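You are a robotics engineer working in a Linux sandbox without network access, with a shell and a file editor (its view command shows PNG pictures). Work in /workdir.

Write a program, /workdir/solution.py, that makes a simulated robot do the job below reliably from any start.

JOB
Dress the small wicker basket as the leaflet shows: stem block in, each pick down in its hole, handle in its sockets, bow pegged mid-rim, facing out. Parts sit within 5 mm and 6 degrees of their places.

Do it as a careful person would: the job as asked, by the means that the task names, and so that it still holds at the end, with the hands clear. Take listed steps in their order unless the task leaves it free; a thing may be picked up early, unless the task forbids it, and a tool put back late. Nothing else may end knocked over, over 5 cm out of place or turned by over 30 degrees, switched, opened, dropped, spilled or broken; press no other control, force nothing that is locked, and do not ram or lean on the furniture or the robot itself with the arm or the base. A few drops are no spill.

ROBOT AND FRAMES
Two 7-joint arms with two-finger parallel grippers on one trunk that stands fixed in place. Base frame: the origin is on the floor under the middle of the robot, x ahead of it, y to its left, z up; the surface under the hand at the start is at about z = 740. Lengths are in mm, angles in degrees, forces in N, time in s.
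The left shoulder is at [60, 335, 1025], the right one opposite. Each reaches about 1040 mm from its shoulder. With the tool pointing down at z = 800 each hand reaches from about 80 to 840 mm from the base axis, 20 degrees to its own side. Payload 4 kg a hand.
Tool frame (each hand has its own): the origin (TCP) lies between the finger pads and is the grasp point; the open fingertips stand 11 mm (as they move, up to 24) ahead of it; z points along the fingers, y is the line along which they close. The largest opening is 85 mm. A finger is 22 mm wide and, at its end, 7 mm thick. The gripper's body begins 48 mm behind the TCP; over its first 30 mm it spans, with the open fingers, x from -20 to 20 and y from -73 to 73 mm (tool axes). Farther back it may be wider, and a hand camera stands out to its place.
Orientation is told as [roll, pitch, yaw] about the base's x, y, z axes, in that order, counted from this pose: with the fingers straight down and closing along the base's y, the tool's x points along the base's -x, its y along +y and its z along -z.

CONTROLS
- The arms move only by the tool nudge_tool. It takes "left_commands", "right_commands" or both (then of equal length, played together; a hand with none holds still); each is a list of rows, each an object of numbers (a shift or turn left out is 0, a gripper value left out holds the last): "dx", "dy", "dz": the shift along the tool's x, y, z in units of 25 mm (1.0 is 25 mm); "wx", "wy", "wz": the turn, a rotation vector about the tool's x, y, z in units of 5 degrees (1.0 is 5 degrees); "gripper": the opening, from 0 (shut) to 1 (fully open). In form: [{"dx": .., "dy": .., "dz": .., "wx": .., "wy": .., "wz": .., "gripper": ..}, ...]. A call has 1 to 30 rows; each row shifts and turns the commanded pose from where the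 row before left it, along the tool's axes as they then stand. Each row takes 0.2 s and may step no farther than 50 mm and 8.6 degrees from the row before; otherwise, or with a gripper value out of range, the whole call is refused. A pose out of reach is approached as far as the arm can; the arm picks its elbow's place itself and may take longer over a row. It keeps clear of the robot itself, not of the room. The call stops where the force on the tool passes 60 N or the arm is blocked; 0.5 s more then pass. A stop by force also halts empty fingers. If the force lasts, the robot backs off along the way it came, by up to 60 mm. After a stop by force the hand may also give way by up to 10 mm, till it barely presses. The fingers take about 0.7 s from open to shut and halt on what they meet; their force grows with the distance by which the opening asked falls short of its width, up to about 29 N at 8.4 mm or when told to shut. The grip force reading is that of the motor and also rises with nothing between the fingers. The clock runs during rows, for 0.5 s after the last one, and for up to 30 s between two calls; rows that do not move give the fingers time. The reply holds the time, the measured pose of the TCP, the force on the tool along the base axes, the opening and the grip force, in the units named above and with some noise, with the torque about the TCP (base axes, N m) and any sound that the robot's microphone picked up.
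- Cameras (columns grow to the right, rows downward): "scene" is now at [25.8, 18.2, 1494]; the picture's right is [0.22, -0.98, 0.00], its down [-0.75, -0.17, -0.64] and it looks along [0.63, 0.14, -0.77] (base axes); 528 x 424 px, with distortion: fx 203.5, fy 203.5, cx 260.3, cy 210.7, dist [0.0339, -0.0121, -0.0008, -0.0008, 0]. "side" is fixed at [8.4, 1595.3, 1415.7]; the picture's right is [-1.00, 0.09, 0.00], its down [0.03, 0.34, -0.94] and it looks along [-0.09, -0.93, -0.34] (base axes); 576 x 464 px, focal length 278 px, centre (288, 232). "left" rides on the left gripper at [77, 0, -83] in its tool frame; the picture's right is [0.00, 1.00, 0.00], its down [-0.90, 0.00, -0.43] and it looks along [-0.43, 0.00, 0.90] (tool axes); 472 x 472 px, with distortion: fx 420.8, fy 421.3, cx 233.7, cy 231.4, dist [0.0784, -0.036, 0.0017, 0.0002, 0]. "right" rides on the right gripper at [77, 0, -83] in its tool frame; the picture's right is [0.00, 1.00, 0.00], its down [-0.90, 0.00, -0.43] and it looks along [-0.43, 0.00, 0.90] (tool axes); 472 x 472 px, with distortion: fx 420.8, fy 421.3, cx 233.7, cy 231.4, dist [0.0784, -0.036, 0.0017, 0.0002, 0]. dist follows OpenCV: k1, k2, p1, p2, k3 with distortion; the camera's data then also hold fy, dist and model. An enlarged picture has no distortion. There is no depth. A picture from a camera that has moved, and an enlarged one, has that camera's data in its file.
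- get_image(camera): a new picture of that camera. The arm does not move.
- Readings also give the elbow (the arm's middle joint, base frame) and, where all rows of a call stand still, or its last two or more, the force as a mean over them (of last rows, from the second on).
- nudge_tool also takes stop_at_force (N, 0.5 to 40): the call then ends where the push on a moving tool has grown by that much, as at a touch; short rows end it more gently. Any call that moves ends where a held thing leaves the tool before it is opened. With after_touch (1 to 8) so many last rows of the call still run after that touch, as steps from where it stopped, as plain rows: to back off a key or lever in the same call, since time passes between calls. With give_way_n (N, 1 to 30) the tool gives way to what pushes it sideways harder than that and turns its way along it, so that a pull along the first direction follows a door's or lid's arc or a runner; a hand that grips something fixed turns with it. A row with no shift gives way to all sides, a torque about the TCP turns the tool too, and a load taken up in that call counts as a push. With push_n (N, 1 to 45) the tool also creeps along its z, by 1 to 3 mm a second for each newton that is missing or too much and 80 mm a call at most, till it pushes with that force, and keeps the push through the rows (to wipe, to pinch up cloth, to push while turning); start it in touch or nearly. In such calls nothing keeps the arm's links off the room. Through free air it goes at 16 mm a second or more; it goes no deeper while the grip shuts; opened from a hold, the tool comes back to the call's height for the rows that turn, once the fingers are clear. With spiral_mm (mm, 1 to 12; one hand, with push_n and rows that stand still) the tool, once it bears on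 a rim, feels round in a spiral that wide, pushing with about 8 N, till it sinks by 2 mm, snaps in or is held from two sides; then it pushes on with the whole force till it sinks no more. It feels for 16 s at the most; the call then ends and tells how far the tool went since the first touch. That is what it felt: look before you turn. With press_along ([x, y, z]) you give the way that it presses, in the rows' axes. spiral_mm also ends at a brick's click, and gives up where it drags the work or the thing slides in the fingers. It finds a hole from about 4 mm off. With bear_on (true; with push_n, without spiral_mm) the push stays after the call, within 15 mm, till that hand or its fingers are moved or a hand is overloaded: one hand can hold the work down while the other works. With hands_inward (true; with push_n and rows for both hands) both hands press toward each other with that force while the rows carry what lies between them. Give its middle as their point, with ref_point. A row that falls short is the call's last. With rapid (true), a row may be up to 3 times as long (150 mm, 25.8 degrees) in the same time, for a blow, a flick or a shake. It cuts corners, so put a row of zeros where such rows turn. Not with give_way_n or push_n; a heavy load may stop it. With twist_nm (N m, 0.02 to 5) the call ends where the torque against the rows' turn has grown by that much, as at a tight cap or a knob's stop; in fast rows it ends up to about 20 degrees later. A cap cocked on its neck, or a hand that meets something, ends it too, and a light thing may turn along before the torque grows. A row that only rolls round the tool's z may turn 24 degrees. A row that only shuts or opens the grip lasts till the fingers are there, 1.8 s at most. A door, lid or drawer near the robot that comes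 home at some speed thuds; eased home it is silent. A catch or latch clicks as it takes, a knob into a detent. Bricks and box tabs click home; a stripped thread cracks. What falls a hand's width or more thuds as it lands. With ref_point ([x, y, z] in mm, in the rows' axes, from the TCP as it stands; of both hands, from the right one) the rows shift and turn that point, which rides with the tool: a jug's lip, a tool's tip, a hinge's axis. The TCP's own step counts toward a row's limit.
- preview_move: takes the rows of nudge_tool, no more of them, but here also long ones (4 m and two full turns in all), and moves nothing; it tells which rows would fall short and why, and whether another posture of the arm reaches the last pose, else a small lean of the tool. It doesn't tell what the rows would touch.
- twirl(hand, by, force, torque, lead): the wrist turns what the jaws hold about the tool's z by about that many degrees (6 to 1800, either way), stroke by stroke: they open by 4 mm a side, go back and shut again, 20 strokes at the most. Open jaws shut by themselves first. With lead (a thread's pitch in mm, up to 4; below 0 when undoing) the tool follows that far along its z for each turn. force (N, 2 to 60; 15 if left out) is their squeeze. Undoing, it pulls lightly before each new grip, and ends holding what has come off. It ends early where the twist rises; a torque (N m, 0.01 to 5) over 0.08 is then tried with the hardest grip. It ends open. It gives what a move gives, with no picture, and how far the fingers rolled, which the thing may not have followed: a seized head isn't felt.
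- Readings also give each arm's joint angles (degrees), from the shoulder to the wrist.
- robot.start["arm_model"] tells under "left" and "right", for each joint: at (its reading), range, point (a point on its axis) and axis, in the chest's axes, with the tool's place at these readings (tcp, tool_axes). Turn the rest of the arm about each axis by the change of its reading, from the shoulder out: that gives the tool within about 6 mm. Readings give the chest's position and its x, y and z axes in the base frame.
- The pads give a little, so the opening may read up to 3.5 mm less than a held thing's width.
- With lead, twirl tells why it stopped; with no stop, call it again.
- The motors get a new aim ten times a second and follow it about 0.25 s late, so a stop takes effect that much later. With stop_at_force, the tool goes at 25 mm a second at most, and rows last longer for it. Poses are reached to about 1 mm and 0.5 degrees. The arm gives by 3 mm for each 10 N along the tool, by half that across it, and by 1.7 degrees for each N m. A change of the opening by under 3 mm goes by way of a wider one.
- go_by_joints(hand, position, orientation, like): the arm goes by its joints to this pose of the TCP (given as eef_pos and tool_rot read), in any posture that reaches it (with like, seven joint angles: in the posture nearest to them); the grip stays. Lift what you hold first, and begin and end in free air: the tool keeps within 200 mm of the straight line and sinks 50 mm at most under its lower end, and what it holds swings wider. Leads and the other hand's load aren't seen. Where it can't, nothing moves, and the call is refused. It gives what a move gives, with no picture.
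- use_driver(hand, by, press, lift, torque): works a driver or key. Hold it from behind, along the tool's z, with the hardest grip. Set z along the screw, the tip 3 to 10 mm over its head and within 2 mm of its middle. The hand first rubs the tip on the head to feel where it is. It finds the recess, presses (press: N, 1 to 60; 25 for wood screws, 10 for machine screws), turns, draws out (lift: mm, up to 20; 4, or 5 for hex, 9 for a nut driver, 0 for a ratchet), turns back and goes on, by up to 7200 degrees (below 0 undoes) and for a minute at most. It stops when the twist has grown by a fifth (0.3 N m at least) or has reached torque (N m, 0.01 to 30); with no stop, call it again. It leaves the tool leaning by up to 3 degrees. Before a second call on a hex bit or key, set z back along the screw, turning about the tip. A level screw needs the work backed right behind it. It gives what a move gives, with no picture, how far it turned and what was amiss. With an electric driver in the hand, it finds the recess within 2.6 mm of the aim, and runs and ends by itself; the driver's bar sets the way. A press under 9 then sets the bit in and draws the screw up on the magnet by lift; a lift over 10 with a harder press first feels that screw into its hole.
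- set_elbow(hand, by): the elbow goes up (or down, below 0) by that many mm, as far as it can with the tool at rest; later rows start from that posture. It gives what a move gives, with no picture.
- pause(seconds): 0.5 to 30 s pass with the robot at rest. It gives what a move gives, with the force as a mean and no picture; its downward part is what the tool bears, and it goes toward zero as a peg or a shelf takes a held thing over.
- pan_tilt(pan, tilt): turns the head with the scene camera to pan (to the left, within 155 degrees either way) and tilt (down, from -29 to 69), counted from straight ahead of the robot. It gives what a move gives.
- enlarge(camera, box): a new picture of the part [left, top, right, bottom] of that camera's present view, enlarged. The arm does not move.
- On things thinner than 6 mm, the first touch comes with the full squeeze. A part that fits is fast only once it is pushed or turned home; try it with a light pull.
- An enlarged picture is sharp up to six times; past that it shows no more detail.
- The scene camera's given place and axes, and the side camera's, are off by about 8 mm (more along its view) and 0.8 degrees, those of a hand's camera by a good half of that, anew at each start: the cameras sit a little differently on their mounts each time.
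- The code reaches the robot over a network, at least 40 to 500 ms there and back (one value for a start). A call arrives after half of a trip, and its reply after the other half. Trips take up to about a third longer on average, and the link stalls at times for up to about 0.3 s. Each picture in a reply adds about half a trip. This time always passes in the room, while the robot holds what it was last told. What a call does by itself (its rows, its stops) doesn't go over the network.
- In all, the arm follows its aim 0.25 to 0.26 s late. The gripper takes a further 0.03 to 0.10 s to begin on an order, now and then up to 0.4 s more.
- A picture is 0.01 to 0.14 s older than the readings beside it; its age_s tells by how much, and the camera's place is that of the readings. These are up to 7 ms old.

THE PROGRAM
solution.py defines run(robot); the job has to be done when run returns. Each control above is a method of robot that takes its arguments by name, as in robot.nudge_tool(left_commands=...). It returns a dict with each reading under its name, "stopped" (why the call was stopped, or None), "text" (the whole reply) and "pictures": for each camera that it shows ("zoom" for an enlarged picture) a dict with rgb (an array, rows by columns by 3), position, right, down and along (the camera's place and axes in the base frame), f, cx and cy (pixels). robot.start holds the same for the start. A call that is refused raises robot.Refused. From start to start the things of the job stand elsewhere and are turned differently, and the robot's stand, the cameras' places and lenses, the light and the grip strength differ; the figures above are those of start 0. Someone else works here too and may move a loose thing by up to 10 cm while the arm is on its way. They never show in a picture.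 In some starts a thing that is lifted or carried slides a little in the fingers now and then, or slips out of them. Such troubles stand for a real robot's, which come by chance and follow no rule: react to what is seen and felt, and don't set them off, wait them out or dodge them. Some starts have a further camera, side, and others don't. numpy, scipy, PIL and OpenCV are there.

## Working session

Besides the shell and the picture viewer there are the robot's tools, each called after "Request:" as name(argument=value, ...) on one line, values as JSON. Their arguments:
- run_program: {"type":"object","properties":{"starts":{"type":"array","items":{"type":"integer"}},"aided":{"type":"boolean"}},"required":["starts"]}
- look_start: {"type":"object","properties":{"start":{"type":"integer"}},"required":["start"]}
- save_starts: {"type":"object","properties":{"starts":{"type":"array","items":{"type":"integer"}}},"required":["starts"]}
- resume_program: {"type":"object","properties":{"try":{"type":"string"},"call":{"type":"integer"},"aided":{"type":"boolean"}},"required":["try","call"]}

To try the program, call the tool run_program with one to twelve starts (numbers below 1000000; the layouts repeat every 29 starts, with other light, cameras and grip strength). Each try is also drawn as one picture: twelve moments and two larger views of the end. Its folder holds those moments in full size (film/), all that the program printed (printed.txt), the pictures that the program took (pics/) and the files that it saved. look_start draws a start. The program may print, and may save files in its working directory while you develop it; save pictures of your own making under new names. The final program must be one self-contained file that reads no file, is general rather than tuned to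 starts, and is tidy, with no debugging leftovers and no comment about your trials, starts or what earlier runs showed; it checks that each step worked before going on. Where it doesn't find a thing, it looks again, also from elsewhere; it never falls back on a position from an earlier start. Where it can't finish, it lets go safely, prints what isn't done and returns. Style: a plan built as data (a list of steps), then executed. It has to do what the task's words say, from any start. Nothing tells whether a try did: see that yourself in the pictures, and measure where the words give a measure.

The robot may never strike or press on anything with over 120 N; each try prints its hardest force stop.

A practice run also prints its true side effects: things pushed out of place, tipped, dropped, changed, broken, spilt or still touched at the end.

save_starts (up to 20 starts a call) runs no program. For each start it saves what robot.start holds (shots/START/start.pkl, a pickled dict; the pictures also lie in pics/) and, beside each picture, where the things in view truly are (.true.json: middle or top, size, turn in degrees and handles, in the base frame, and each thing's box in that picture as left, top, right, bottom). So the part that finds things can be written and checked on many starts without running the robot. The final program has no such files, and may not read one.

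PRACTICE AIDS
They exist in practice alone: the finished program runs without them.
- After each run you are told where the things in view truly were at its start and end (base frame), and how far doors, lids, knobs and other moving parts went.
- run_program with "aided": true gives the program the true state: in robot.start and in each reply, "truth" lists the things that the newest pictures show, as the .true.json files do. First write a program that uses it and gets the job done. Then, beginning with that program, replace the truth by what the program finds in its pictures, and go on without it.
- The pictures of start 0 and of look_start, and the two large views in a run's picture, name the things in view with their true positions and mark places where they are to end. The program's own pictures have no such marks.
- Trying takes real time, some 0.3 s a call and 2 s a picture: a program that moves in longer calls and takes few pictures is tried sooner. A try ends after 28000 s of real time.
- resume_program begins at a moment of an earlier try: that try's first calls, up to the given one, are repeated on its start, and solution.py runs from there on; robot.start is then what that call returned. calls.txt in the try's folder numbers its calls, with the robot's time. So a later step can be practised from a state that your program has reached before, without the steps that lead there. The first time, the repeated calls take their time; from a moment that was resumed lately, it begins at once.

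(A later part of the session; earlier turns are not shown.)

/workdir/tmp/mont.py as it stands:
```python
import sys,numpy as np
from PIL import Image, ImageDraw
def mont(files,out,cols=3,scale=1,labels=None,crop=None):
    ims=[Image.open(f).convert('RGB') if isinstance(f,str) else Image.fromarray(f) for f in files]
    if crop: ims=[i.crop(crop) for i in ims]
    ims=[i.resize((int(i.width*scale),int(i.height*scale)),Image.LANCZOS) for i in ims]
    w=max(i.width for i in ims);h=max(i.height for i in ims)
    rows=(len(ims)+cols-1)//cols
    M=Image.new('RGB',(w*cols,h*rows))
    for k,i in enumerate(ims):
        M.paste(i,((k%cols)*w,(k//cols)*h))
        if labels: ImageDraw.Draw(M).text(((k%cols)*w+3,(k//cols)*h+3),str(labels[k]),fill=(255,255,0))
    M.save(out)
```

```bash
cd /workdir && cat src/e_room.py
```

```text
# ---------------------------------------------------------------- keeping clear

def fingertip(opening):
    """How far the fingertips stand ahead of the TCP."""
    return np.interp(opening, [35, 56, 70, 85], [24, 20, 16, 11])


def hand_boxes(opening):
    """The hand as boxes in the tool frame: their middles and half sizes."""
    inner, tip = opening / 2, fingertip(opening)
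    finger = [(-11, 11, inner, inner + 6.5, tip - 7, tip), (-11, 11, inner, inner + 13, tip - 39, tip - 7),
              (-20, 20, inner, inner + 32, tip - 70, tip - 41)]
    spans = finger + [(x0, x1, -y1, -y0, z0, z1) for x0, x1, y0, y1, z0, z1 in finger] + [
        (-20, 20, -68, 68, -95, -48), (-38, 38, -38, 38, -130, -95), (-55, -30, -20, 20, -125, -80),
        (35, 100, -15, 15, -118, -80), (-45, 82, -52, 52, -165, -130), (-46, 46, -46, 46, -350, -165)]
    spans = np.reshape(spans, (-1, 3, 2))
    return spans.mean(2), (spans[..., 1] - spans[..., 0]) / 2


def hand_gap(pose, opening, obstacles):
    """The least distance from the hand to some balls and to the table."""
    middles, halves = hand_boxes(opening)
    floor = (pose[2, 3] + middles @ pose[2, :3] - halves @ np.abs(pose[2, :3])).min() - TABLE
    local = (obstacles[:, :3] - pose[:3, 3]) @ pose[:3, :3]
    near = (np.abs(local[:, :2]).max(1) < 150) & (local[:, 2] < 75)
    if not near.any():
        return min(floor, 30)
    beyond = np.abs(local[near, None] - middles) - halves
    gaps = norm(beyond.clip(0)) + beyond.max(2).clip(max=0) - obstacles[near, 3:]
    return min(floor, gaps.min(), 30)


def ball_gap(first, second):
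    low, high = first[:, :3].min(0) - 60, first[:, :3].max(0) + 60
    second = second[np.all((second[:, :3] > low) & (second[:, :3] < high), 1)]
    gaps = norm(first[:, None, :3] - second[:, :3]) - first[:, 3:] - second[:, 3]
    return min(gaps.min(initial=20), (first[:, 2] - first[:, 3]).min() - TABLE)


def gap_at(arm, pose, obstacles):
    """The least distance from the hand, and what it holds, to the obstacles."""
    if arm.held is None:
        return hand_gap(pose, arm.opening, obstacles)
    return min(hand_gap(pose, arm.width, obstacles), ball_gap(arm.held.balls(pose @ arm.hold), obstacles))


def poses_along(path, pitch=12):
    for first, second in zip(path, path[1:]):
        swing = norm(spin_of(first[:3, :3].T @ second[:3, :3]))
        count = int((norm(second[:3, 3] - first[:3, 3]) + 2.5 * swing) / pitch) + 1
        for share in np.arange(1, count + 1) / count:
            yield between(first, second, share)


def route(arm, goal, obstacles):
    """Waypoints to a pose that keep the hand and its load clear and in reach."""
    start = arm.aim
    ends = [gap_at(arm, pose, obstacles) for pose in (start, goal)]
    least_reach = min(8, arm.reach(start) - 2, arm.reach(goal) - 2)

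    def passable(path):
        for pose in poses_along([start] + path):
            allowed = min(gap - 1 + 0.12 * norm(pose[:3, 3] - end[:3, 3])
                          for gap, end in zip(ends, (start, goal)))
            if arm.reach(pose) < least_reach or gap_at(arm, pose, obstacles) < min(14, allowed):
                return False
        return True

    if passable([goal]):
        return [goal]
    middle = between(start, goal, 0.5)
    facing = heading(middle[:3, 3] - arm.shoulder)
    middles = [middle] + [pose_of(middle[:3, 3], leaning(facing, tilt)) for tilt in (20, 0, 40)]
    asides = [np.zeros(3)] + [level(angle) * size for size in (60, 130) for angle in range(0, 360, 45)]
    options = []
    for rise, aside, (rank, middle) in itertools.product((0, 35, 70, 120), asides, enumerate(middles)):
        top = max(start[2, 3], goal[2, 3]) + rise
        path = [shifted(pose, UP * (top - pose[2, 3])) for pose in (start, shifted(middle, aside), goal)]
        options.append((rise + norm(aside) + 90 * min(rank, 1) + rank, path + [goal]))
    for _, path in sorted(options, key=lambda option: option[0]):
        if min(map(arm.reach, path)) >= least_reach and passable(path):
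            return path
    raise Trouble(f"no free way for the {arm.name} hand")


def plan_grasp(arms, thing, goals, lifts, drops, obstacles, sideways=(0,)):
    """Chooses how to take a thing so that it can be set down at one of the goal poses.

    `lifts` are the heights it must rise at its start and at its goal, `drops` the heights over the
    goal at which it may be let go. Gives the arm, the thing's pose in the tool frame, goal and drop.
    """
    grasp, options = GRASPS[thing.kind], []
    for goal, toward, tilt, side in itertools.product(goals, grasp.headings, range(0, 51, 5), sideways):
        axes = spin(level(toward) * side) @ leaning(toward, tilt)
        tool = pose_of(grasp.point - axes[:, 2] * grasp.ahead, axes)
        start, end = thing.pose @ tool, goal @ tool
        poses = (start, shifted(start, UP * lifts[0]), end, shifted(end, UP * lifts[1]))
        reaches = [min(60, *map(arm.reach, poses)) for arm in arms]
        if max(reaches) < 0:
            continue
        gap = min(hand_gap(shifted(start, UP * rise), grasp.width + grasp.room, obstacles) for rise in (0, 15, 35))
        if gap < 0.5:
            continue
        for drop in drops:
            tight = min(hand_gap(shifted(end, UP * (drop + rise)), width, obstacles)
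                        for rise, width in ((0, grasp.width), (0, grasp.width + 6), (15, grasp.width + 6)))
            if tight > -1:
                score = (0.5 * min(gap, 10) + 1.5 * min(tight, 3) + 0.12 * max(reaches) - 0.4 * drop
                         - 0.05 * abs(tilt - 10) - 0.15 * abs(side))
                options.append((score, arms[np.argmax(reaches)], inverse(tool), goal, drop))
            if tight > 3:
                break
    if not options:
        raise Trouble(f"no way to take the {thing.kind} and set it down")
    return max(options, key=lambda option: option[0])[1:]


def plan_look(arm, point, distance, toward, obstacles):
    """A pose from which the hand's camera looks down on a point, as steeply as the reach allows."""
    options = []
    for swing, tilt, extra in itertools.product(range(-90, 91, 15), (25, 15, 35, 45, 5), (0, 40, -30)):
        pose = viewing(point, distance + extra, leaning(toward + swing, tilt))
        cost = abs(swing) / 3 + 2.5 * abs(tilt - CAMERA_DOWN_TILT) + abs(extra) / 3
        options.append((cost, pose))
    for _, pose in sorted(options, key=lambda option: option[0]):
        if arm.reach(pose) > 12 and gap_at(arm, pose, obstacles) > 15:
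            return pose
    raise Trouble(f"the {arm.name} camera cannot be brought over {np.round(point)}")


def plan_touch(arm, point, obstacles):
    """A pose at which the shut fingers' lowest edge lies on a point."""
    options = []
    for toward, tilt in itertools.product(range(-90, 91, 15), range(0, 46, 5)):
        axes = leaning(toward, tilt)
        pose = pose_of(point - axes @ [-min(tilt, 9), 0, fingertip(0)], axes)
        reach = min(arm.reach(pose), arm.reach(shifted(pose, UP * 60)))
        gap = min(hand_gap(shifted(pose, UP * rise), 0, obstacles) for rise in (-4, 25))
        turn = norm(spin_of(arm.aim[:3, :3].T @ axes))
        if reach > 0 and gap > 0:
            options.append((min(gap, 8) + 0.1 * min(reach, 30) - 0.15 * tilt - 0.02 * turn, pose))
    if not options:
        raise Trouble(f"the fingers cannot be brought to {np.round(point)}")
    return max(options, key=lambda option: option[0])[1]


def plan_showing(arm, tip, length, spots, backdrop, obstacles):
    """Up to three poses that show a held rod to the head camera from different sides."""
    rod = tip + UP * np.linspace(-12, length, 6)[:, None]

    def shown(pose):
        if arm.reach(pose) < 15:
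            return False
        points = placed(pose @ arm.hold, rod)
        side = unit(np.cross(points[-1] - points[0], backdrop.place - points[0]))
        around = points[:, None] + side * np.arange(-20, 21, 4)[:, None]
        if not backdrop.shows(around).all() or backdrop.wood(around).mean() > 0.06:
            return False
        sights = points[[1, -1], None] + unit(backdrop.place - points[0]) * np.arange(20, 420, 15)[:, None]
        return hand_gap(pose, arm.width, balls(sights, 0)) > 6 and gap_at(arm, pose, obstacles) > 12

    upright = inverse(arm.hold)[:3, :3]
    best = (-1, [])
    for spot in spots:
        facing = heading(spot - (arm.shoulder + backdrop.place) / 2)
        poses = {}
        for swing, share in itertools.product(range(-90, 91, 15), (0.3, 0, 0.65, 1)):
            toward = facing + swing
            tilted = spin(UP * (toward - heading(upright[:, 1]) - 90)) @ upright
            axes = between(pose_of(spot, leaning(toward, 0)), pose_of(spot, tilted), share)[:3, :3]
            pose = pose_of(spot - axes @ placed(arm.hold, tip), axes)
            if swing not in poses and shown(pose):
                poses[swing] = pose
        for first, last in itertools.combinations(sorted(poses), 2):
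            middle = min(poses, key=lambda swing: abs(2 * swing - first - last))
            score = min(last - first, 120) - 0.1 * (abs(first) + abs(last)) - 0.2 * abs(2 * middle - first - last)
            if score > best[0]:
                best = (score, [poses[swing] for swing in sorted({first, middle, last})])
        if best[0] > 100:
            break
    if best[0] < 35:
        raise Trouble(f"the {arm.held.kind} cannot be shown to the head camera")
    return best[1][::1 if arm.side > 0 else -1]
```

```bash
cd /workdir && cat src/f_job.py
```

```text
# ---------------------------------------------------------------- the job

OUTLINES = {"basket": oval(61.5, RIM_TOP - 6), "rack": rectangle(RACK),
            "holder": rectangle(HOLDER), "stand": rectangle(STAND)}
CALIBRATION_VIEWS = [(0, 25, 330, 0, 0), (-55, 25, 330, 50, 30), (55, 25, 330, -40, -30),
                     (25, 48, 340, 0, 0), (-25, 5, 340, 0, 0), (0, 25, 440, 70, -50)]


def note(*words):
    pass


class Job:
    def __init__(self, robot):
        self.rig = Rig(robot)
        self.arms = self.rig.arms
        self.things = []
        self.survey_views = []
        self.block = self.basket = self.handle = self.bow = None
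        self.holder = self.stand = None
        self.backdrop = None
        self.filled = {}

    # ---- moving about

    def obstacles(self, *ignored):
        held = [arm.held for arm in self.arms]
        return np.vstack([np.zeros((0, 4))] + [thing.balls() for thing in self.things
                                               if thing not in ignored and thing not in held])

    def add(self, kind, pose, support=None):
        self.things.append(Thing(kind, pose, support))
        return self.things[-1]

    def relocate(self, thing, pose):
        """Notes a thing's new pose; what stands in it goes along."""
        change = pose @ inverse(thing.pose)
        thing.pose = pose
        for other in self.things:
            if other.support is thing:
                self.relocate(other, change @ other.pose)

    def nearest_arm(self, point):
        return min(self.arms, key=lambda arm: norm(arm.shoulder - point))

    def park(self, arm):
        if norm(arm.aim[:3, 3] - arm.rest[:3, 3]) > 20:
            arm.move(*route(arm, arm.rest, self.obstacles()))

    def travel(self, arm, pose):
        for other in self.arms:
            if other is not arm:
                self.park(other)
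        arm.move(*route(arm, pose, self.obstacles()), step=30 if arm.held else 45)

    def look(self, arm, point, distance, toward=0.0, zoom=1):
        if arm.held is None and arm.opening < FULL_OPENING:
            arm.grip(FULL_OPENING)
        self.travel(arm, plan_look(arm, point, distance, toward, self.obstacles()))
        arm.send([{"dx": 0.0}])
        return arm.view(zoom)

    # ---- finding the things

    def get_ready(self):
        for arm in self.arms:
            arm.move(shifted(arm.aim, UP * max(0, arm.rest[2, 3] - 20 - arm.aim[2, 3])))
        for arm in self.arms:
            arm.joints_to(arm.rest, EASY_POSTURE)

    def survey(self):
        """Pictures of the whole work area from the head."""
        for arm in self.arms:
            self.park(arm)
        (near, far), (right, left) = WORK_AREA
        edges = np.linspace(right, left, 4)
        self.survey_views = [self.rig.scene_view([(near, y, TABLE) for y in sides]
                                                 + [(far, y, TABLE + 110) for y in sides])
                             for sides in zip(edges, edges[1:])]

    def rough_poses(self, kind, count=3):
        views = [View(view.picture, self.arms[0].scene_mount) for view in self.survey_views]
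        yaws = np.arange(-36, 37, 6.0) if kind == "stand" else np.arange(-90, 90, 3.0)
        return [pose for _, pose in candidates(views, kind, count, yaws=yaws)]

    def calibrate(self):
        """Finds the block and learns on its holes how the cameras really sit."""
        self.survey()
        for rough in self.rough_poses("block"):
            arm = self.nearest_arm(rough[:3, 3])
            view = self.look(arm, placed(rough, UP * BLOCK[2]), 360, yaw_of(rough))
            pose, count = fit_block(rough, block_holes(view, rough, 50, 8), 6)
            if count >= 8:
                break
        else:
            raise Trouble("the stem block is not to be seen")
        for arm in (arm, *[other for other in self.arms if other is not arm]):
            pose = self.calibrate_arm(arm, pose)
        self.block = self.add("block", standing(*pose[:2, 3], TABLE, yaw_of(pose)))

    def calibrate_arm(self, arm, block):
        def sighting(view):
            holes = block_holes(view, block, 30, 3)
            if fit_block(block, holes, 7)[1] < max(5, len(holes)):
                return []
            return [(view.picture, list(holes), view.project(list(holes.values())))]

        sightings = []
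        top = placed(block, UP * BLOCK[2])
        facing = heading(top - arm.shoulder) / 2
        for swing, tilt, distance, x, y in CALIBRATION_VIEWS:
            poses = [viewing(top + [x, y, 0], distance, leaning(facing + swing * share + arm.side * -turn, tilt + lean))
                     for lean in (0, 10, -10) for share, turn in ((1, 0), (1, 20), (0.5, 20), (0, 30))]
            poses = [shifted(pose, UP * max(0, TABLE + 255 - pose[2, 3])) for pose in poses]
            poses = [pose for pose in poses if arm.reach(pose) > 10]
            if poses:
                self.travel(arm, poses[0])
                arm.send([{"dx": 0.0}])
                sightings += sighting(arm.view())
        if len(sightings) < 4:
            raise Trouble("too few views of the block's holes")
        mount, block, scatter = fit_mount(block, sightings, np.array([5, 5, 5, .5, .5, .5, 50, 50, 3, 10]))
        note("calibrated", arm.name, len(sightings), mount, block[:3, 3], yaw_of(block), scatter)
        if scatter > 0.6:
            raise Trouble("the views of the block do not agree")
        arm.mount = mount
        self.park(arm)
        sightings = sighting(self.rig.scene_view(placed(block, rectangle(BLOCK, 25)[0])))
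        if not sightings:
            raise Trouble("the head camera does not show the block's holes")
        arm.scene_mount, _, scatter = fit_mount(block, sightings, np.array([8, 8, 14, .8, .8, .8] + [0.01] * 4))
        note("scene", arm.scene_mount, scatter, len(sightings[0][1]))
        return block

    def outline_pose(self, arm, kind, rough, distance):
        """Looks down on a thing's rough place and fits its outline; None where it is not there."""
        for _ in range(2):
            outline = OUTLINES[kind]
            toward = wrap(yaw_of(rough), 180)
            view = self.look(arm, placed(rough, UP * outline[0][0, 2]), distance, toward)
            pose, share = fit_outline(view, rough, outline)
            note(kind, pose[:3, 3], yaw_of(pose), share)
            if share > 0.5 and norm(pose[:2, 3] - rough[:2, 3]) < 15:
                return pose, view
            area = [(middle - 150, middle + 150) for middle in rough[:2, 3]]
            rough = candidates([view], kind, 1, area, yaw_of(rough) + np.arange(-45, 46, 3.0))[0][1]
        return None, None

    def find(self, kind, distance, count=1):
        found = []
        for rough in self.rough_poses(kind, count + 2):
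            pose, view = self.outline_pose(self.nearest_arm(rough[:3, 3]), kind, rough, distance)
            if pose is not None:
                found.append((self.add(kind, pose), view))
            if len(found) == count:
                return found
        raise Trouble(f"the {kind} is not to be seen")

    def find_racks(self):
        for rack, view in self.find("rack", 420, 2):
            for foot in placed(rack.pose, RACK_HOLES):
                kind, certainty = head_kind(view, foot, yaw_of(rack.pose))
                note(kind, certainty)
                if certainty > 0.3:
                    self.add(kind, standing(*foot, yaw_of(rack.pose)), rack)

    def find_handle(self):
        self.holder = self.find("holder", 450)[0][0]
        self.handle = self.add("handle", shifted(self.holder.pose, UP * HANDLE_IN_HOLDER), self.holder)

    def find_bow(self):
        self.stand = self.find("stand", 370)[0][0]
        self.bow = self.add("bow", shifted(self.stand.pose, UP * BOW_ON_STAND), self.stand)

    def find_basket(self):
        self.basket = self.find("basket", 340)[0][0]

    def locate_basket(self, arm):
        pose, _ = self.outline_pose(arm, "basket", self.basket.pose, 340)
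        if pose is None:
            raise Trouble("the basket is not to be seen")
        self.basket.pose = pose

    def locate_block(self, arm, reach=100):
        rough = self.block.pose
        view = self.look(arm, placed(rough, UP * BLOCK[2]), 340, yaw_of(rough))
        pose, count = fit_block(rough, block_holes(view, rough, reach, 10))
        note("block", pose[:3, 3], yaw_of(pose), count)
        if count < 8:
            raise Trouble("the stem block is not to be seen")
        self.block.pose = pose

    # ---- handling

    def take(self, arm, thing, hold, lift):
        grasp = GRASPS[thing.kind]
        tool = thing.pose @ inverse(hold)
        self.travel(arm, shifted(tool, UP * 60))
        if thing.kind == "block":
            arm.send([{"dx": 0.0}])
            pose, count = fit_block(thing.pose, block_holes(arm.view(), thing.pose, 6, 2))
            note("hover", count, pose[:3, 3] - thing.pose[:3, 3])
            if count < 4:
                raise Trouble("the block has been moved")
        arm.grip(grasp.width + grasp.room)
        arm.move(shifted(tool, UP * 35), step=15)
        if arm.feel(tool, 6):
            arm.move(shifted(tool, UP * 60))
            raise Trouble(f"the fingers met something on their way to the {thing.kind}")
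        arm.settle(tool, tolerance=1.0)
        width = arm.grip(grasp.width - grasp.squeeze)
        note("gripped", thing.kind, width, arm.read("grasp_force"), arm.read("wrist_force"))
        if not 0.6 * grasp.width < width < grasp.width + 6:
            arm.grip(grasp.width + grasp.room)
            arm.move(shifted(tool, UP * 60))
            raise Trouble(f"the fingers did not get the {thing.kind}")
        arm.held, arm.hold, thing.support = thing, inverse(arm.pose) @ thing.pose, None
        arm.move(shifted(tool, UP * 36), step=8)
        arm.move(shifted(tool, UP * lift), step=25)

    def release(self, arm, rise):
        thing, width = arm.held, GRASPS[arm.held.kind].width
        arm.held = None
        arm.grip(width + 6)
        arm.send([{"dx": 0.0}] * 2)
        arm.move(shifted(arm.aim, UP * rise), step=15)
        return thing

    def measure_hold(self, arm, tips, radius, length):
        """Shows a held thing's rods to the head camera and corrects its pose in the hand."""
        spots = [placed(self.basket.pose, [-ahead, aside * arm.side, 30])
                 for aside in (40, 90, 0, -50) for ahead in (160, 135, 200)]
        backdrop = View(self.backdrop.picture, arm.scene_mount)
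        sightings = []
        for tip in tips:
            for pose in plan_showing(arm, tip, length, spots, backdrop, self.obstacles()):
                self.travel(arm, pose)
                arm.send([{"dx": 0.0}])
                thing = arm.pose @ arm.hold
                view = self.rig.scene_view(placed(thing, [tip - UP * 40, tip + UP * (length + 30)]), arm.scene_mount)
                view.cast = backdrop.cast
                seen = find_rod(view, placed(thing, tip), thing[:3, 2], radius, length, 22)
                if seen:
                    sightings.append((arm.pose, view.place, tip, seen))
        if len(sightings) < 2 * len(tips):
            raise Trouble(f"the held {arm.held.kind} is not to be seen")
        hold, misfit = fit_hold(arm.hold, np.array(GRASPS[arm.held.kind].point, float), sightings)
        change = inverse(arm.hold) @ hold
        note("hold", len(sightings), placed(change, tips) - tips, spin_of(change[:3, :3]), misfit)
        arm.hold = hold

    def touch(self, arm, point, ignored, force=5):
        """Presses lightly on a thing's top with the shut fingers; gives how far over the point it is."""
        pose = plan_touch(arm, point, self.obstacles(ignored))
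        self.travel(arm, shifted(pose, UP * 45))
        arm.grip(0)
        arm.move(shifted(pose, UP * 30), step=15)
        met = arm.feel(shifted(pose, UP * -12), force, step=4)
        height = arm.pose[2, 3] - pose[2, 3] if met else -np.inf
        note("touch", height, arm.read("wrist_force"))
        arm.move(shifted(pose, UP * 70), step=20)
        return height

    # ---- the steps

    def seat_block(self):
        block = self.block
        arm, hold, _, drop = plan_grasp(self.arms, block, [shifted(self.basket.pose, UP * BASKET_FLOOR)],
                                        (60, 120), range(20, 46, 2), self.obstacles(block))
        self.locate_basket(arm)
        self.locate_block(arm, 110)
        self.take(arm, block, hold, 60)
        seat = shifted(self.basket.pose, UP * BASKET_FLOOR)
        tool = seat @ inverse(arm.hold)
        self.travel(arm, shifted(tool, UP * 120))
        arm.move(shifted(tool, UP * (drop + 15)), step=15)
        arm.feel(shifted(tool, UP * drop), 6)
        arm.settle(arm.aim)
        block.pose = seat
        self.release(arm, 90)
        self.locate_block(arm, 15)
        note("seated", (inverse(seat) @ block.pose)[:3, 3], yaw_of(inverse(seat) @ block.pose))
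        for other in self.arms:
            self.park(other)
        self.backdrop = self.rig.scene_view(placed(self.basket.pose, [(x, y, 0) for x in (-290, 0) for y in (-200, 200)]))

    def locate_hole(self, arm, number):
        rough = self.block.pose
        view = self.look(arm, placed(rough, BLOCK_HOLES[number]), 340, yaw_of(rough))
        empty = [index for index in range(12) if index not in self.filled]
        holes = block_holes(view, rough, 5, 0, empty)
        if number not in holes:
            raise Trouble("the hole is not to be seen")
        note("hole", number, len(holes), holes[number] - placed(rough, BLOCK_HOLES[number]))
        return standing(*(holes[number] - UP * HOLE_DEPTH), yaw_of(rough))

    def plant(self, number):
        kind = LEAFLET[number]
        carry = TABLE + RIM_TOP + 18
        if not any(arm.held for arm in self.arms):
            seat = self.block.pose @ pose_of(BLOCK_HOLES[number] - UP * HOLE_DEPTH)
            pick = min((thing for thing in self.things if thing.kind == kind and not thing.done),
                       key=lambda thing: norm(thing.pose[:3, 3] - seat[:3, 3]))
            arm, hold, _, drop = plan_grasp(self.arms, pick, [seat], (70, carry - seat[2, 3]),
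                                            range(0, 25, 3), self.obstacles(pick))
            tool = inverse(hold)
            note("plant", number, kind, arm.name, "az", heading(tool[:3, 1]) + 90, "tilt", np.degrees(np.arccos(-tool[2, 2])), "drop", drop)
            self.target = self.locate_hole(arm, number), drop
            self.take(arm, pick, hold, 70)
        arm = next(arm for arm in self.arms if arm.held)
        pick, (seat, drop) = arm.held, self.target
        self.measure_hold(arm, np.zeros((1, 3)), 3, 75)
        tool, tip = seat @ inverse(arm.hold), arm.hold[:3, 3]
        self.travel(arm, shifted(tool, UP * (carry - seat[2, 3])))
        arm.send([{"dx": 0.0}])
        pose, share = fit_outline(arm.view(), self.basket.pose, OUTLINES["basket"])
        note("hover", share, pose[:3, 3] - self.basket.pose[:3, 3])
        arm.move(shifted(tool, UP * (HOLE_DEPTH + 8)), step=15)
        arm.settle(shifted(tool, UP * (HOLE_DEPTH + 4)), tip)
        met = arm.feel(shifted(tool, UP * (drop - 4 * (drop == 0))), 4, step=3)
        note("in", met, placed(arm.pose, tip) - seat[:3, 3], arm.read("wrist_force"))
        if placed(arm.pose, tip)[2] - seat[2, 3] > HOLE_DEPTH - 7:
            arm.move(shifted(tool, UP * (carry - seat[2, 3])), step=15)
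            raise Trouble("the stem missed its hole")
        pick.pose, pick.done, self.filled[number] = seat, True, pick
        self.release(arm, 60)
        if drop:
            self.touch(arm, placed(seat, UP * LENGTHS[kind]), pick)

    def fit_handle(self):
        handle = self.handle
        seats = [self.basket.pose @ standing(0, 0, SOCKETS[0, 2] - SOCKET_DEPTH, yaw) for yaw in (-90, 90)]
        arm, hold, seat, _ = plan_grasp(self.arms, handle, seats, (50, 100), (0,), self.obstacles(handle),
                                        sideways=range(-40, 41, 10))
        relative = inverse(self.basket.pose) @ seat
        self.locate_basket(arm)
        for socket in placed(self.basket.pose, SOCKETS):
            self.look(arm, socket, 290, yaw_of(self.basket.pose), 3)
        self.take(arm, handle, hold, 50)
        tips = np.array([(HANDLE_SPAN, 0, 0), (-HANDLE_SPAN, 0, 0)])
        self.measure_hold(arm, tips, 4.5, 26)
        seat = self.basket.pose @ relative
        tool, tips = seat @ inverse(arm.hold), placed(arm.hold, tips)
        self.travel(arm, shifted(tool, UP * 100))
        arm.move(shifted(tool, UP * (SOCKET_DEPTH + 10)), step=15)
        arm.settle(shifted(tool, UP * (SOCKET_DEPTH + 4)), tips)
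        note("settled", placed(arm.pose, tips) - placed(tool, tips))
        met = arm.feel(shifted(tool, UP * -8), 6, step=3)
        note("in", met, placed(arm.pose, tips) - placed(tool, tips), arm.read("wrist_force"))
        handle.pose = seat
        self.release(arm, 60)

    def peg_bow(self):
        bow = self.bow
        relative = pose_of([-RIM_RADIUS, 0, RIM_TOP])
        arm, hold, _, _ = plan_grasp(self.arms, bow, [self.basket.pose @ relative], (70, 70), (0,), self.obstacles(bow))
        tool = inverse(hold)
        note("bow", arm.name, "az", heading(tool[:3, 1]) + 90, "tilt", np.degrees(np.arccos(-tool[2, 2])))
        self.take(arm, bow, hold, 70)
        arm.view()
        seat = self.basket.pose @ relative
        tool = seat @ inverse(arm.hold)
        self.travel(arm, shifted(tool, UP * 70))
        self.rig.scene_view(placed(seat, [(0, -60, -40), (0, 60, 110)]))
        arm.settle(shifted(tool, UP * 58))
        met = arm.feel(shifted(tool, UP * -8), 8, step=4)
        note("in", met, arm.pose[:3, 3] - tool[:3, 3], arm.read("wrist_force"))
        bow.pose = seat
        self.release(arm, 60)

    def finish(self):
        for arm in self.arms:
            self.park(arm)
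        self.rig.scene_view(placed(self.basket.pose, [(0, -170, 0), (0, 170, 280)]))
```

```bash
cd /workdir && cat dev/log.py dev/e10.py tmp/dv.py tmp/sub.py tmp/show.py; ls runs | tail -30; ls shots | head -40
```

```text
import pickle, traceback, time, os
LOG=[]; TAG=['']; RIG=[None]; CALLS=[0]
OUT=open('out.txt','w')
def note(*w):
    t=RIG[0].reading.get('time_s',0) if RIG[0] else 0
    print('%4.0f'%t,*[('%.2f'%x if isinstance(x,float) else str(x).replace('\n','')) for x in w],file=OUT,flush=True)
_pic=Rig.picture
def _logged(self,camera,box=None):
    p=_pic(self,camera,box)
    LOG.append(dict(cam=camera,box=box,pic=p,pose={a.name:a.pose for a in self.arms},truth=self.reading.get('truth'),tag=TAG[0],t=self.reading.get('time_s'),
       mount={a.name:(a.mount.copy(),a.scene_mount.copy()) for a in self.arms},hold={a.name:(a.held.kind,a.hold.copy()) for a in self.arms if a.held},
       things=[(t.kind,t.pose.copy(),t.done) for t in JOB[0].things] if JOB[0] else []))
    note('  pic',len(LOG)-1,camera) if VERBOSE else None
    return p
Rig.picture=_logged
_call=Rig.call
JOB=[None]; VERBOSE=False
def _called(self,control,**k):
    RIG[0]=self; CALLS[0]+=1
    r=_call(self,control,**k)
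    st=r.get('stopped')
    if st and 'as much as was asked' not in st: note('STOP',control,st)
    for key in r:
        if 'sound' in key or 'heard' in key: note('SOUND',key,r[key])
    return r
Rig.call=_called
def save(): pickle.dump(LOG,open('log.pkl','wb'))
def truth(rig,name): return [t for t in rig.reading.get('truth') or [] if name in t['name']]
np.set_printoptions(precision=1,suppress=True,linewidth=170)

def _flat(o,memo):
    if id(o) in memo: return ('ref',id(o))
    if isinstance(o,(Job,Rig,Arm,Thing,View)):
        memo[id(o)]=1
        return ('obj',type(o).__name__,id(o),{k:_flat(v,memo) for k,v in vars(o).items() if k!='robot'})
    if isinstance(o,list): return ('list',[_flat(v,memo) for v in o])
    if isinstance(o,dict) and any(isinstance(v,(Thing,View)) for v in o.values()): return ('dict',{k:_flat(v,memo) for k,v in o.items()})
    if isinstance(o,dict): return ('val',{k:(dict(v) if isinstance(v,dict) else v) for k,v in o.items() if k!='pictures'})
    return ('val',o)
def _unflat(f,memo):
    if f[0]=='ref': return memo[f[1]]
    if f[0]=='obj':
        o=object.__new__(globals()[f[1]]); memo[f[2]]=o
        for k,v in f[3].items(): o.__dict__[k]=_unflat(v,memo)
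        return o
    if f[0]=='list': return [_unflat(v,memo) for v in f[1]]
    if f[0]=='dict': return {k:_unflat(v,memo) for k,v in f[1].items()}
    return f[1]
def snapshot(job,index):
    pickle.dump((_flat(job,{}),CALLS[0]),open(f'state{index}.pkl','wb'))
def restore(robot,run,index):
    f,CALLS[0]=pickle.load(open(f'/workdir/runs/{run}/state{index}.pkl','rb'))
    job=_unflat(f,{}); job.rig.robot=robot; job.rig.reading.update(robot.start)
    return job

RESUME=None
def run(robot):
    job=restore(robot,*RESUME) if RESUME else Job(robot)
    JOB[0]=job
    plan=[(job.get_ready,),(job.calibrate,),(job.find_racks,),(job.find_handle,),(job.find_bow,),(job.find_basket,),(job.seat_block,)]
    plan+=[(job.plant,i) for i in (2,3,1,4,0,5,7,10,6,11,9,8)]+[(job.fit_handle,),(job.peg_bow,),(job.finish,)]
    try:
        for i,(f,*a) in enumerate(plan):
            if RESUME and i<RESUME[1]: continue
            TAG[0]=f.__name__+str(a); note('==',i,TAG[0],'call',CALLS[0],'pic',len(LOG)); snapshot(job,i)
            for attempt in range(3):
                try:
                    f(*a); break
                except Slipped as t:
                    note('SLIP',t)
                    for arm in job.arms:
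                        if arm.held:
                            kind=arm.held.kind; note(arm.pose[:3,3],(arm.pose@arm.hold)[:3,3]); job.things.remove(arm.held); arm.held=None
                            arm.move(shifted(arm.aim,UP*60))
                    job.survey()
                    note([(t['name'],t['centre'],t['tilt']) for t in job.rig.reading['truth'] if kind[:4] in t['name']])
                    if i==6: raise
                    break
                except Trouble as t:
                    note('TROUBLE',t)
                    if attempt==2 and not any(a.held for a in job.arms) and i>6: break
                    if attempt==2 or (i>18 and any(a.held for a in job.arms)): raise
    except Exception:
        note(traceback.format_exc()[-500:])
    save()
import sys,glob,pickle,time,os
sys.path.insert(0,'/workdir/tmp')
from mont import mont
for _f in sorted(glob.glob('/workdir/src/*.py')): exec(open(_f).read())
np.set_printoptions(precision=2,suppress=True,linewidth=170)
def load(run): return pickle.load(open(glob.glob(f'/workdir/runs/{run}')[0]+'/log.pkl','rb'))
def u8(a,lo=0,hi=255):
    a=(np.clip((np.asarray(a,float)-lo)/(hi-lo),0,1)*255).astype(np.uint8)
    return np.ascontiguousarray(a if a.ndim==3 else np.dstack([a]*3))
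def tr(e,name): return [t for t in e['truth'] if name in t['name']]
S11=[1,6,8,9,17,20,24,31,33,45,52,55]
_src=open('/workdir/dev/log.py').read()
exec(_src[_src.index('def _flat'):_src.index('def snapshot')])
def state(run,i):
    return _unflat(pickle.load(open(glob.glob(f'/workdir/runs/{run}')[0]+f'/state{i}.pkl','rb'))[0],{})
def sub(p,*pairs):
    p='/workdir/'+p; s=open(p).read()
    for a,b in pairs:
        assert a in s,(p,a)
        s=s.replace(a,b)
    open(p,'w').write(s)
def cut(p,a,b,new):
    p='/workdir/'+p; s=open(p).read(); i=s.index(a); j=s.index(b,i) if b else len(s)
    open(p,'w').write(s[:i]+new+s[j:])
import sys,glob,re
sys.path.insert(0,'/workdir/tmp')
from mont import mont
# show.py run cols scale [idx...]
run=sys.argv[1]
d=sorted(glob.glob(f'/workdir/runs/{run}*'))[0] if run!='last' else sorted(glob.glob('/workdir/runs/*'))[-1]
cols=int(sys.argv[2]);sc=float(sys.argv[3])
f=[x for x in sorted(glob.glob(d+'/pics/*.png')) if '/000_' not in x]
if len(sys.argv)>4:
    sel=[]
    for a in sys.argv[4:]:
        if ':' in a:
            lo,hi=a.split(':'); sel+=f[int(lo) if lo else None:int(hi) if hi else None]
        else: sel.append(f[int(a)])
    labs=[f'{f.index(x)} '+x.split('/')[-1] for x in sel]; f=sel
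else: labs=[f'{i} '+x.split('/')[-1] for i,x in enumerate(f)]
mont(f,'/workdir/tmp/a.png',cols,sc,labs); print(d,len(f))
011_start20
011_start24
011_start31
011_start33
011_start45
011_start52
011_start55
011_start6
011_start8
011_start9
012_start0
013_start0
014_start0
015_start0
016_start0
017_start0
018_start0
019_start0
020_start0
020_start1
020_start6
020_start9
021_start0
021_start1
021_start20
021_start24
021_start6
021_start8
022_start9
023_start9
0
1
10
11
12
13
14
15
16
17
18
19
2
20
21
22
23
24
25
26
27
28
3
4
5
6
7
8
9
```

View /workdir/start0/pics/000_scene.png

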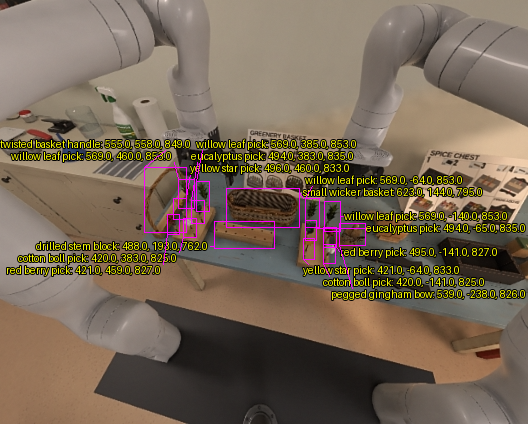

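```bash
cd /workdir && ls runs/021_start0 runs/021_start0/pics | head -150; cat runs/021_start0/out.txt | head -150; cat dev/e12.py; nproc; free -g
```

```text
runs/021_start0:
calls.txt
film
film.png
log.pkl
out.txt
pics
printed.txt
solution.py
state0.pkl
state1.pkl
state10.pkl
state11.pkl
state12.pkl
state13.pkl
state14.pkl
state15.pkl
state16.pkl
state17.pkl
state18.pkl
state19.pkl
state2.pkl
state20.pkl
state21.pkl
state3.pkl
state4.pkl
state5.pkl
state6.pkl
state7.pkl
state8.pkl
state9.pkl

runs/021_start0/pics:
000_left.json
000_left.png
000_right.json
000_right.png
000_scene.json
000_scene.png
000_side.json
000_side.png
007_zoom.json
007_zoom.png
008_zoom.json
008_zoom.png
009_zoom.json
009_zoom.png
013_left.json
013_left.png
016_left.json
016_left.png
020_left.json
020_left.png
024_left.json
024_left.png
027_left.json
027_left.png
031_left.json
031_left.png
034_left.json
034_left.png
037_zoom.json
037_zoom.png
041_right.json
041_right.png
044_right.json
044_right.png
048_right.json
048_right.png
051_right.json
051_right.png
055_right.json
055_right.png
058_right.json
058_right.png
061_zoom.json
061_zoom.png
064_right.json
064_right.png
069_left.json
069_left.png
073_left.json
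073_left.png
078_right.json
078_right.png
083_left.json
083_left.png
087_left.json
087_left.png
090_left.json
090_left.png
094_left.json
094_left.png
115_left.json
115_left.png
118_zoom.json
118_zoom.png
121_left.json
121_left.png
134_zoom.json
134_zoom.png
137_zoom.json
137_zoom.png
141_zoom.json
141_zoom.png
144_left.json
144_left.png
157_left.json
157_left.png
169_zoom.json
169_zoom.png
173_zoom.json
173_zoom.png
176_zoom.json
176_zoom.png
179_left.json
179_left.png
192_left.json
192_left.png
204_zoom.json
204_zoom.png
207_zoom.json
207_zoom.png
210_zoom.json
210_zoom.png
214_left.json
214_left.png
225_left.json
225_left.png
237_zoom.json
237_zoom.png
240_zoom.json
240_zoom.png
243_zoom.json
243_zoom.png
247_left.json
247_left.png
259_left.json
259_left.png
270_zoom.json
270_zoom.png
274_zoom.json
274_zoom.png
277_zoom.json
277_zoom.png
280_left.json
280_left.png
292_right.json
292_right.png
304_zoom.json
   0 == 0 get_ready[] call 0 pic 0
  15 == 1 calibrate[] call 4 pic 0
  44 calibrated left 6 [ 2.2 -2.4 -3.9 -0.2 -0.1  0.3] [487.5 193.2 738.9] -0.32 0.12
  47 scene [-7.3 -4.1 -7.7  0.   0.4  0.1] 0.11 12
  70 calibrated right 6 [-5.  -0.  -0.7 -0.1 -0.1  0.2] [488.  191.7 740.4] -0.15 0.17
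  74 scene [-5.4 -4.1 -9.1  0.1  0.3 -0.1] 0.08 12
  74 == 2 find_racks[] call 50 pic 18
  79 rack [ 495.2 -102.9  740. ] -0.06 0.63
  85 rack [494.7 422.3 740. ] -0.23 0.64
  85 cotton 1.00
  85 star 0.87
  85 berry 1.00
  85 eucalyptus 1.00
  85 willow 0.97
  85 willow 1.00
  85 cotton 1.00
  85 berry 0.98
  85 eucalyptus 0.96
  85 star 0.75
  85 willow 0.98
  85 willow 0.99
  85 == 3 find_handle[] call 57 pic 20
  88 holder [554.2 555.4 740. ] -0.24 0.54
  88 == 4 find_bow[] call 60 pic 21
  95 stand [ 545.3 -235.9  740. ] -0.07 0.91
  95 == 5 find_basket[] call 64 pic 22
 104 basket [622.3 144.6 740. ] 2.83 1.00
 104 == 6 seat_block[] call 68 pic 23
 107 basket [622.4 144.5 740. ] 2.83 1.00
 109 block [487.5 193.2 740. ] -0.36 12
 114 hover 10 [ 0.2 -0.9  0. ]
 122 gripped block 55.90 28.9 [-0.5  0.  -0.8]
 140 block [622.8 144.8 746. ] 3.02 12
 140 seated [0.4 0.2 0. ] 0.19
 144 == 7 plant[2] call 97 pic 28
 144 plant 2 willow left az -40.00 tilt 10.00 drop 0
 150 hole 2 12 [ 0.  -0.3  0. ]
 158 gripped willow 40.60 29.2 [-1.3 -0.6  0.1]
 172 hold 3 [[0.6 0.8 0.6]] [-0.5 -0.8 -0. ] 0.12
 176 hover 0.79 [-0.4 -0.2  0. ]
 184 in True [-0.2 -0.1  1.3] [-0.8 -0.7  0.5]
 188 == 8 plant[3] call 127 pic 33
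 188 plant 3 willow left az -80.00 tilt 25.00 drop 0
 193 hole 3 9 [ 0.1 -0.1  0. ]
 203 gripped willow 39.00 28.4 [ 0.1 -0.1  2.2]
 216 hold 3 [[-1.   0.1  1. ]] [-0.4  0.2 -0. ] 0.26
 222 hover 0.56 [ 0.1 -0.4  0. ]
 230 in True [1.3 0.8 2. ] [ 0.4 -0.2 -0.1]
 233 == 9 plant[1] call 158 pic 38
 233 plant 1 willow left az -70.00 tilt 10.00 drop 0
 239 hole 1 7 [-0.9 -0.5  0. ]
 249 gripped willow 38.40 28.4 [0.2 0.4 0.5]
 262 hold 3 [[ 0.5 -0.6  0.2]] [-0.7 -0.3 -0. ] 0.10
 268 hover 0.59 [-0.4  0.5  0. ]
 274 in True [-0.1  0.4  1.2] [-0.5  0.2  0.3]
 278 == 10 plant[4] call 188 pic 43
 278 plant 4 willow left az -70.00 tilt 20.00 drop 0
 283 hole 4 7 [-1.1  0.3  0. ]
 295 gripped willow 38.30 28.6 [0.4 0.  0. ]
 309 hold 3 [[-0.2 -0.2  0.6]] [-0.3  0.1  0. ] 0.21
 315 hover 0.52 [0.2 0.1 0. ]
 322 in True [ 1.3 -0.8  1.7] [0.6 0.8 0.9]
 327 == 11 plant[0] call 219 pic 48
 327 plant 0 eucalyptus left az -90.00 tilt 10.00 drop 0
 333 hole 0 4 [-1.9 -0.2  0. ]
 343 gripped eucalyptus 30.60 28.6 [-0.7  0.2  0.2]
 356 hold 3 [[ 0.8 -0.1  0.5]] [ 0.7 -0.3  0. ] 0.20
 362 hover 0.48 [-0.5  0.4  0. ]
 369 in True [ 0.3 -1.7  1.1] [ 0.5 -1.1 -0.1]
 373 == 12 plant[5] call 250 pic 53
 373 plant 5 eucalyptus right az 70.00 tilt 25.00 drop 0
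 382 hole 5 5 [-1.1 -1.1  0. ]
 391 gripped eucalyptus 31.00 28.8 [ 0.  -0.5  0.1]
 404 hold 3 [[-9.   4.4  1.9]] [ 1.9  2.8 -0. ] 0.20
 410 hover 0.53 [ 0.4 -1.8  0. ]
 417 in True [0.6 0.3 3. ] [ 0.4 -0.9  1.4]
 421 == 13 plant[7] call 280 pic 58
 421 plant 7 cotton left az 0.00 tilt 10.00 drop 3
 431 hole 7 6 [-1.4 -0.2  0. ]
 440 gripped cotton 22.40 4.5 [-0.5  0.9  1.5]
 454 hold 3 [[ 0.4 -0.1  1.4]] [-0.7 -0.3 -0. ] 0.17
 458 hover 0.68 [-0.8  0.2  0. ]
 465 in False [ 0.2 -1.1  3.1] [-0.2  0.2 -0.6]
 476 touch -0.60 [ 0.8 -0.4  0. ]
 477 == 14 plant[10] call 317 pic 63
 477 plant 10 cotton left az 0.00 tilt 15.00 drop 0
 483 hole 10 4 [-1.3  0.3  0. ]
 492 gripped cotton 22.50 4.2 [0.9 0.8 2.2]
 507 hold 3 [[-0.2  0.4  0.9]] [-0.3 -0.2  0. ] 0.09
 511 hover 0.62 [-0.1 -0.5  0. ]
 518 in True [ 1.  -0.   1.7] [1.3 0.2 0.3]
 522 == 15 plant[6] call 347 pic 68
 522 plant 6 berry left az -60.00 tilt 10.00 drop 0
 527 hole 6 2 [-1.1 -0.4  0. ]
 537 gripped berry 27.70 28.8 [-0.6  0.4  1.2]
 551 STOP nudge_tool stopped in row 1 (left hand): the held thing left the tool; the commanded pose is now the measured one
 551 SLIP the berry left the fingers
 551 [475.3 184.9 922.6] [462.  176.9 770. ]
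 555 [('red berry pick', [495.0, -141.0, 827.0], 1), ('red berry pick', [500.0, 210.0, 750.0], 85)]
 555 == 16 plant[11] call 372 pic 74
 555 plant 11 berry left az 0.00 tilt 10.00 drop 12
 564 hole 11 3 [-1.5  0.5  0. ]
 573 gripped berry 29.90 28.7 [1.3 0.9 2.3]
 587 hold 3 [[0.5 1.  0.4]] [-0.5 -0.   0. ] 0.23
 592 hover 0.57 [-0.2 -0.1  0. ]
 597 in True [ 0.4  0.3 35. ] [-0.9  0.1  0.2]
 599 TROUBLE the stem missed its hole
 611 hold 3 [[-10.1  -4.8   2.5]] [-2.8  3.  -0. ] 0.53
 616 hover 0.59 [-0.   0.1  0. ]
 622 in False [ 0.1 -0.2 12.6] [-0.2  1.  -0.1]
 632 touch 0.20 [0.3 0.6 0.5]
 634 == 17 plant[9] call 424 pic 83
 634 plant 9 star left az 0.00 tilt 5.00 drop 3
 638 hole 9 2 [-1.2 -0.3  0. ]
 647 gripped star 37.30 29.0 [0.6 0.  0.1]
 661 hold 3 [[-0.7  0.2  0.2]] [0.  0.9 0. ] 0.19
 665 hover 0.77 [-0.4 -0.7  0. ]
 674 in False [-0.6  0.4  2.6] [-1.1 -1.  -0.3]
 684 touch 0.30 [-0.5  0.   1.2]
 685 == 18 plant[8] call 462 pic 88
 685 plant 8 star left az 0.00 tilt 5.00 drop 15
 689 hole 8 2 [-1.6 -0.5  0. ]
 698 gripped star 38.00 29.0 [-0.2 -0.6 -0.4]
 712 hold 3 [[-1.  -7.3  1.5]] [-3.8 -0.   0. ] 1.47
 716 hover 0.75 [-0.6  0.8  0. ]
 721 in True [ 0.7  0.3 32. ] [ 0.  -0.3  1. ]
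 723 TROUBLE the stem missed its hole
 734 hold 3 [[-0.2 -2.3  0. ]] [ 0.2  1.3 -0. ] 0.32
 739 hover 0.74 [-0.5  0.6  0. ]
 747 in False [-0.2  0.6 15.1] [ 0.5  0.8 -0.6]
 757 touch -4.70 [ 0.5 -1.3  1.7]
 759 == 19 fit_handle[] call 516 pic 97
 763 basket [622.4 144.6 740. ] 2.89 0.93
 781 gripped handle 13.60 29.1 [ 0.3  0.3 -0.4]
 814 hold 6 [[ 0.5 -0.7  2.4] [ 0.5 -0.8  1.2]] [ 0.2 -0.2  0. ] 0.48
 823 settled [[-0.2 -0.2 33.9] [ 0.3 -0.2 33.2]]
 826 in True [[ 0.4 -0.1 -2.8] [ 0.4 -0.1 -4. ]] [-0.7  0.2 -0.3]
 830 == 20 peg_bow[] call 559 pic 106
 830 bow right az 40.00 tilt 25.00
 843 gripped bow 19.40 28.8 [-2.   1.5  1.8]
 854 in True [ 0.2  1.  27.3] [ 0.4  0.7 -0.1]
 858 == 21 finish[] call 576 pic 108

RESUME=None
def run(robot):
    job=Job(robot); JOB[0]=job
    try:
        job.get_ready(); job.calibrate(); job.find_racks(); job.find_bow(); job.find_basket()
        arm=job.arms[1]; bow=job.bow
        def tb(tag):
            arm.view(); note(tag,[(t['centre'],t['tilt'],t['yaw'],t['size']) for t in truth(job.rig,'bow')],arm.width)
        tb('start')
        def probe(tag):
            mid=arm.aim; out=[]
            for s in (1,-1):
                arm.move(shifted(mid,mid[:3,1]*3*s)); out.append((arm.read('moment')@mid[:3,0]*100,arm.read('wrist_force')@mid[:3,1],(arm.pose[:3,3]-mid[:3,3])@mid[:3,1]))
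            arm.move(mid); note('probe',tag,np.array(out),arm.read('moment')@mid[:3,0]*100)
        for kind,sq in (('willow',85),('berry',85),('cotton',13),('cotton',85),('star',85)):
            pick=min((t for t in job.things if t.kind==kind),key=lambda t:t.pose[1,3])
            g=GRASPS[kind]; axes=leaning(0,10); tool=pick.pose@pose_of(g.point-axes[:,2]*g.ahead,axes)
            job.travel(arm,shifted(tool,UP*60)); arm.grip(g.width+16); arm.feel(tool,6); arm.settle(tool)
            w=arm.grip(g.width-sq); arm.send([{'dx':0.}]); note(kind,w,arm.width,arm.read('grasp_force'))
            arm.move(shifted(tool,UP*15),step=8); probe('in')
            arm.move(shifted(tool,UP*36),step=8); probe('free'); arm.view(); note([(t['centre'],t['tilt']) for t in truth(job.rig,kind) if t['centre'][1]<0])
            arm.settle(shifted(tool,UP*33)); met=arm.feel(tool,4,step=3); note('back',met,arm.pose[:3,3]-tool[:3,3])
            arm.grip(g.width+8); arm.send([{'dx':0.}]); arm.move(shifted(tool,UP*70),step=15)
        for toward,tilt,ahead in ((0,10,16),(40,25,19),(-40,25,19)):
            axes=leaning(toward,tilt); tool=pose_of(UP*KNOB-axes[:,2]*ahead,axes)
            home=bow.pose
            job.take(arm,bow,inverse(tool),70); tb('held %s %s'%(toward,ahead))
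            seat=job.basket.pose@pose_of([-RIM_RADIUS,0,RIM_TOP]); T=seat@inverse(arm.hold)
            note('seat',seat[:3,3],yaw_of(seat))
            if toward==0 and ahead==16:
                for sw in (0,45,90):
                    P=standing(*placed(job.basket.pose,[-160,-40,120]),sw)
                    job.travel(arm,P@inverse(arm.hold)); arm.send([{'dx':0.}])
                    job.rig.scene_view(placed(P,[UP*-80,UP*40]),arm.scene_mount)
            job.travel(arm,shifted(T,UP*75)); arm.settle(shifted(T,UP*58)); tb('over')
            for force in (3,8):
                met=arm.feel(shifted(T,UP*-8),force,step=3)
                note('in',met,arm.pose[:3,3]-T[:3,3],arm.read('wrist_force'),arm.read('moment')*100); tb('in')
            bow.pose=seat; job.release(arm,60); tb('released')
            job.park(arm); job.rig.scene_view(placed(seat,[UP*-80,UP*40]),arm.scene_mount)
            note([(t['centre'],t['tilt'],t['yaw']) for t in truth(job.rig,'wicker')])
    except Exception:
        note(traceback.format_exc()[-500:])
    save()
2
               total        used        free      shared  buff/cache   available
Mem:               3           0           3           0           0           3
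Swap:              0           0           0
```

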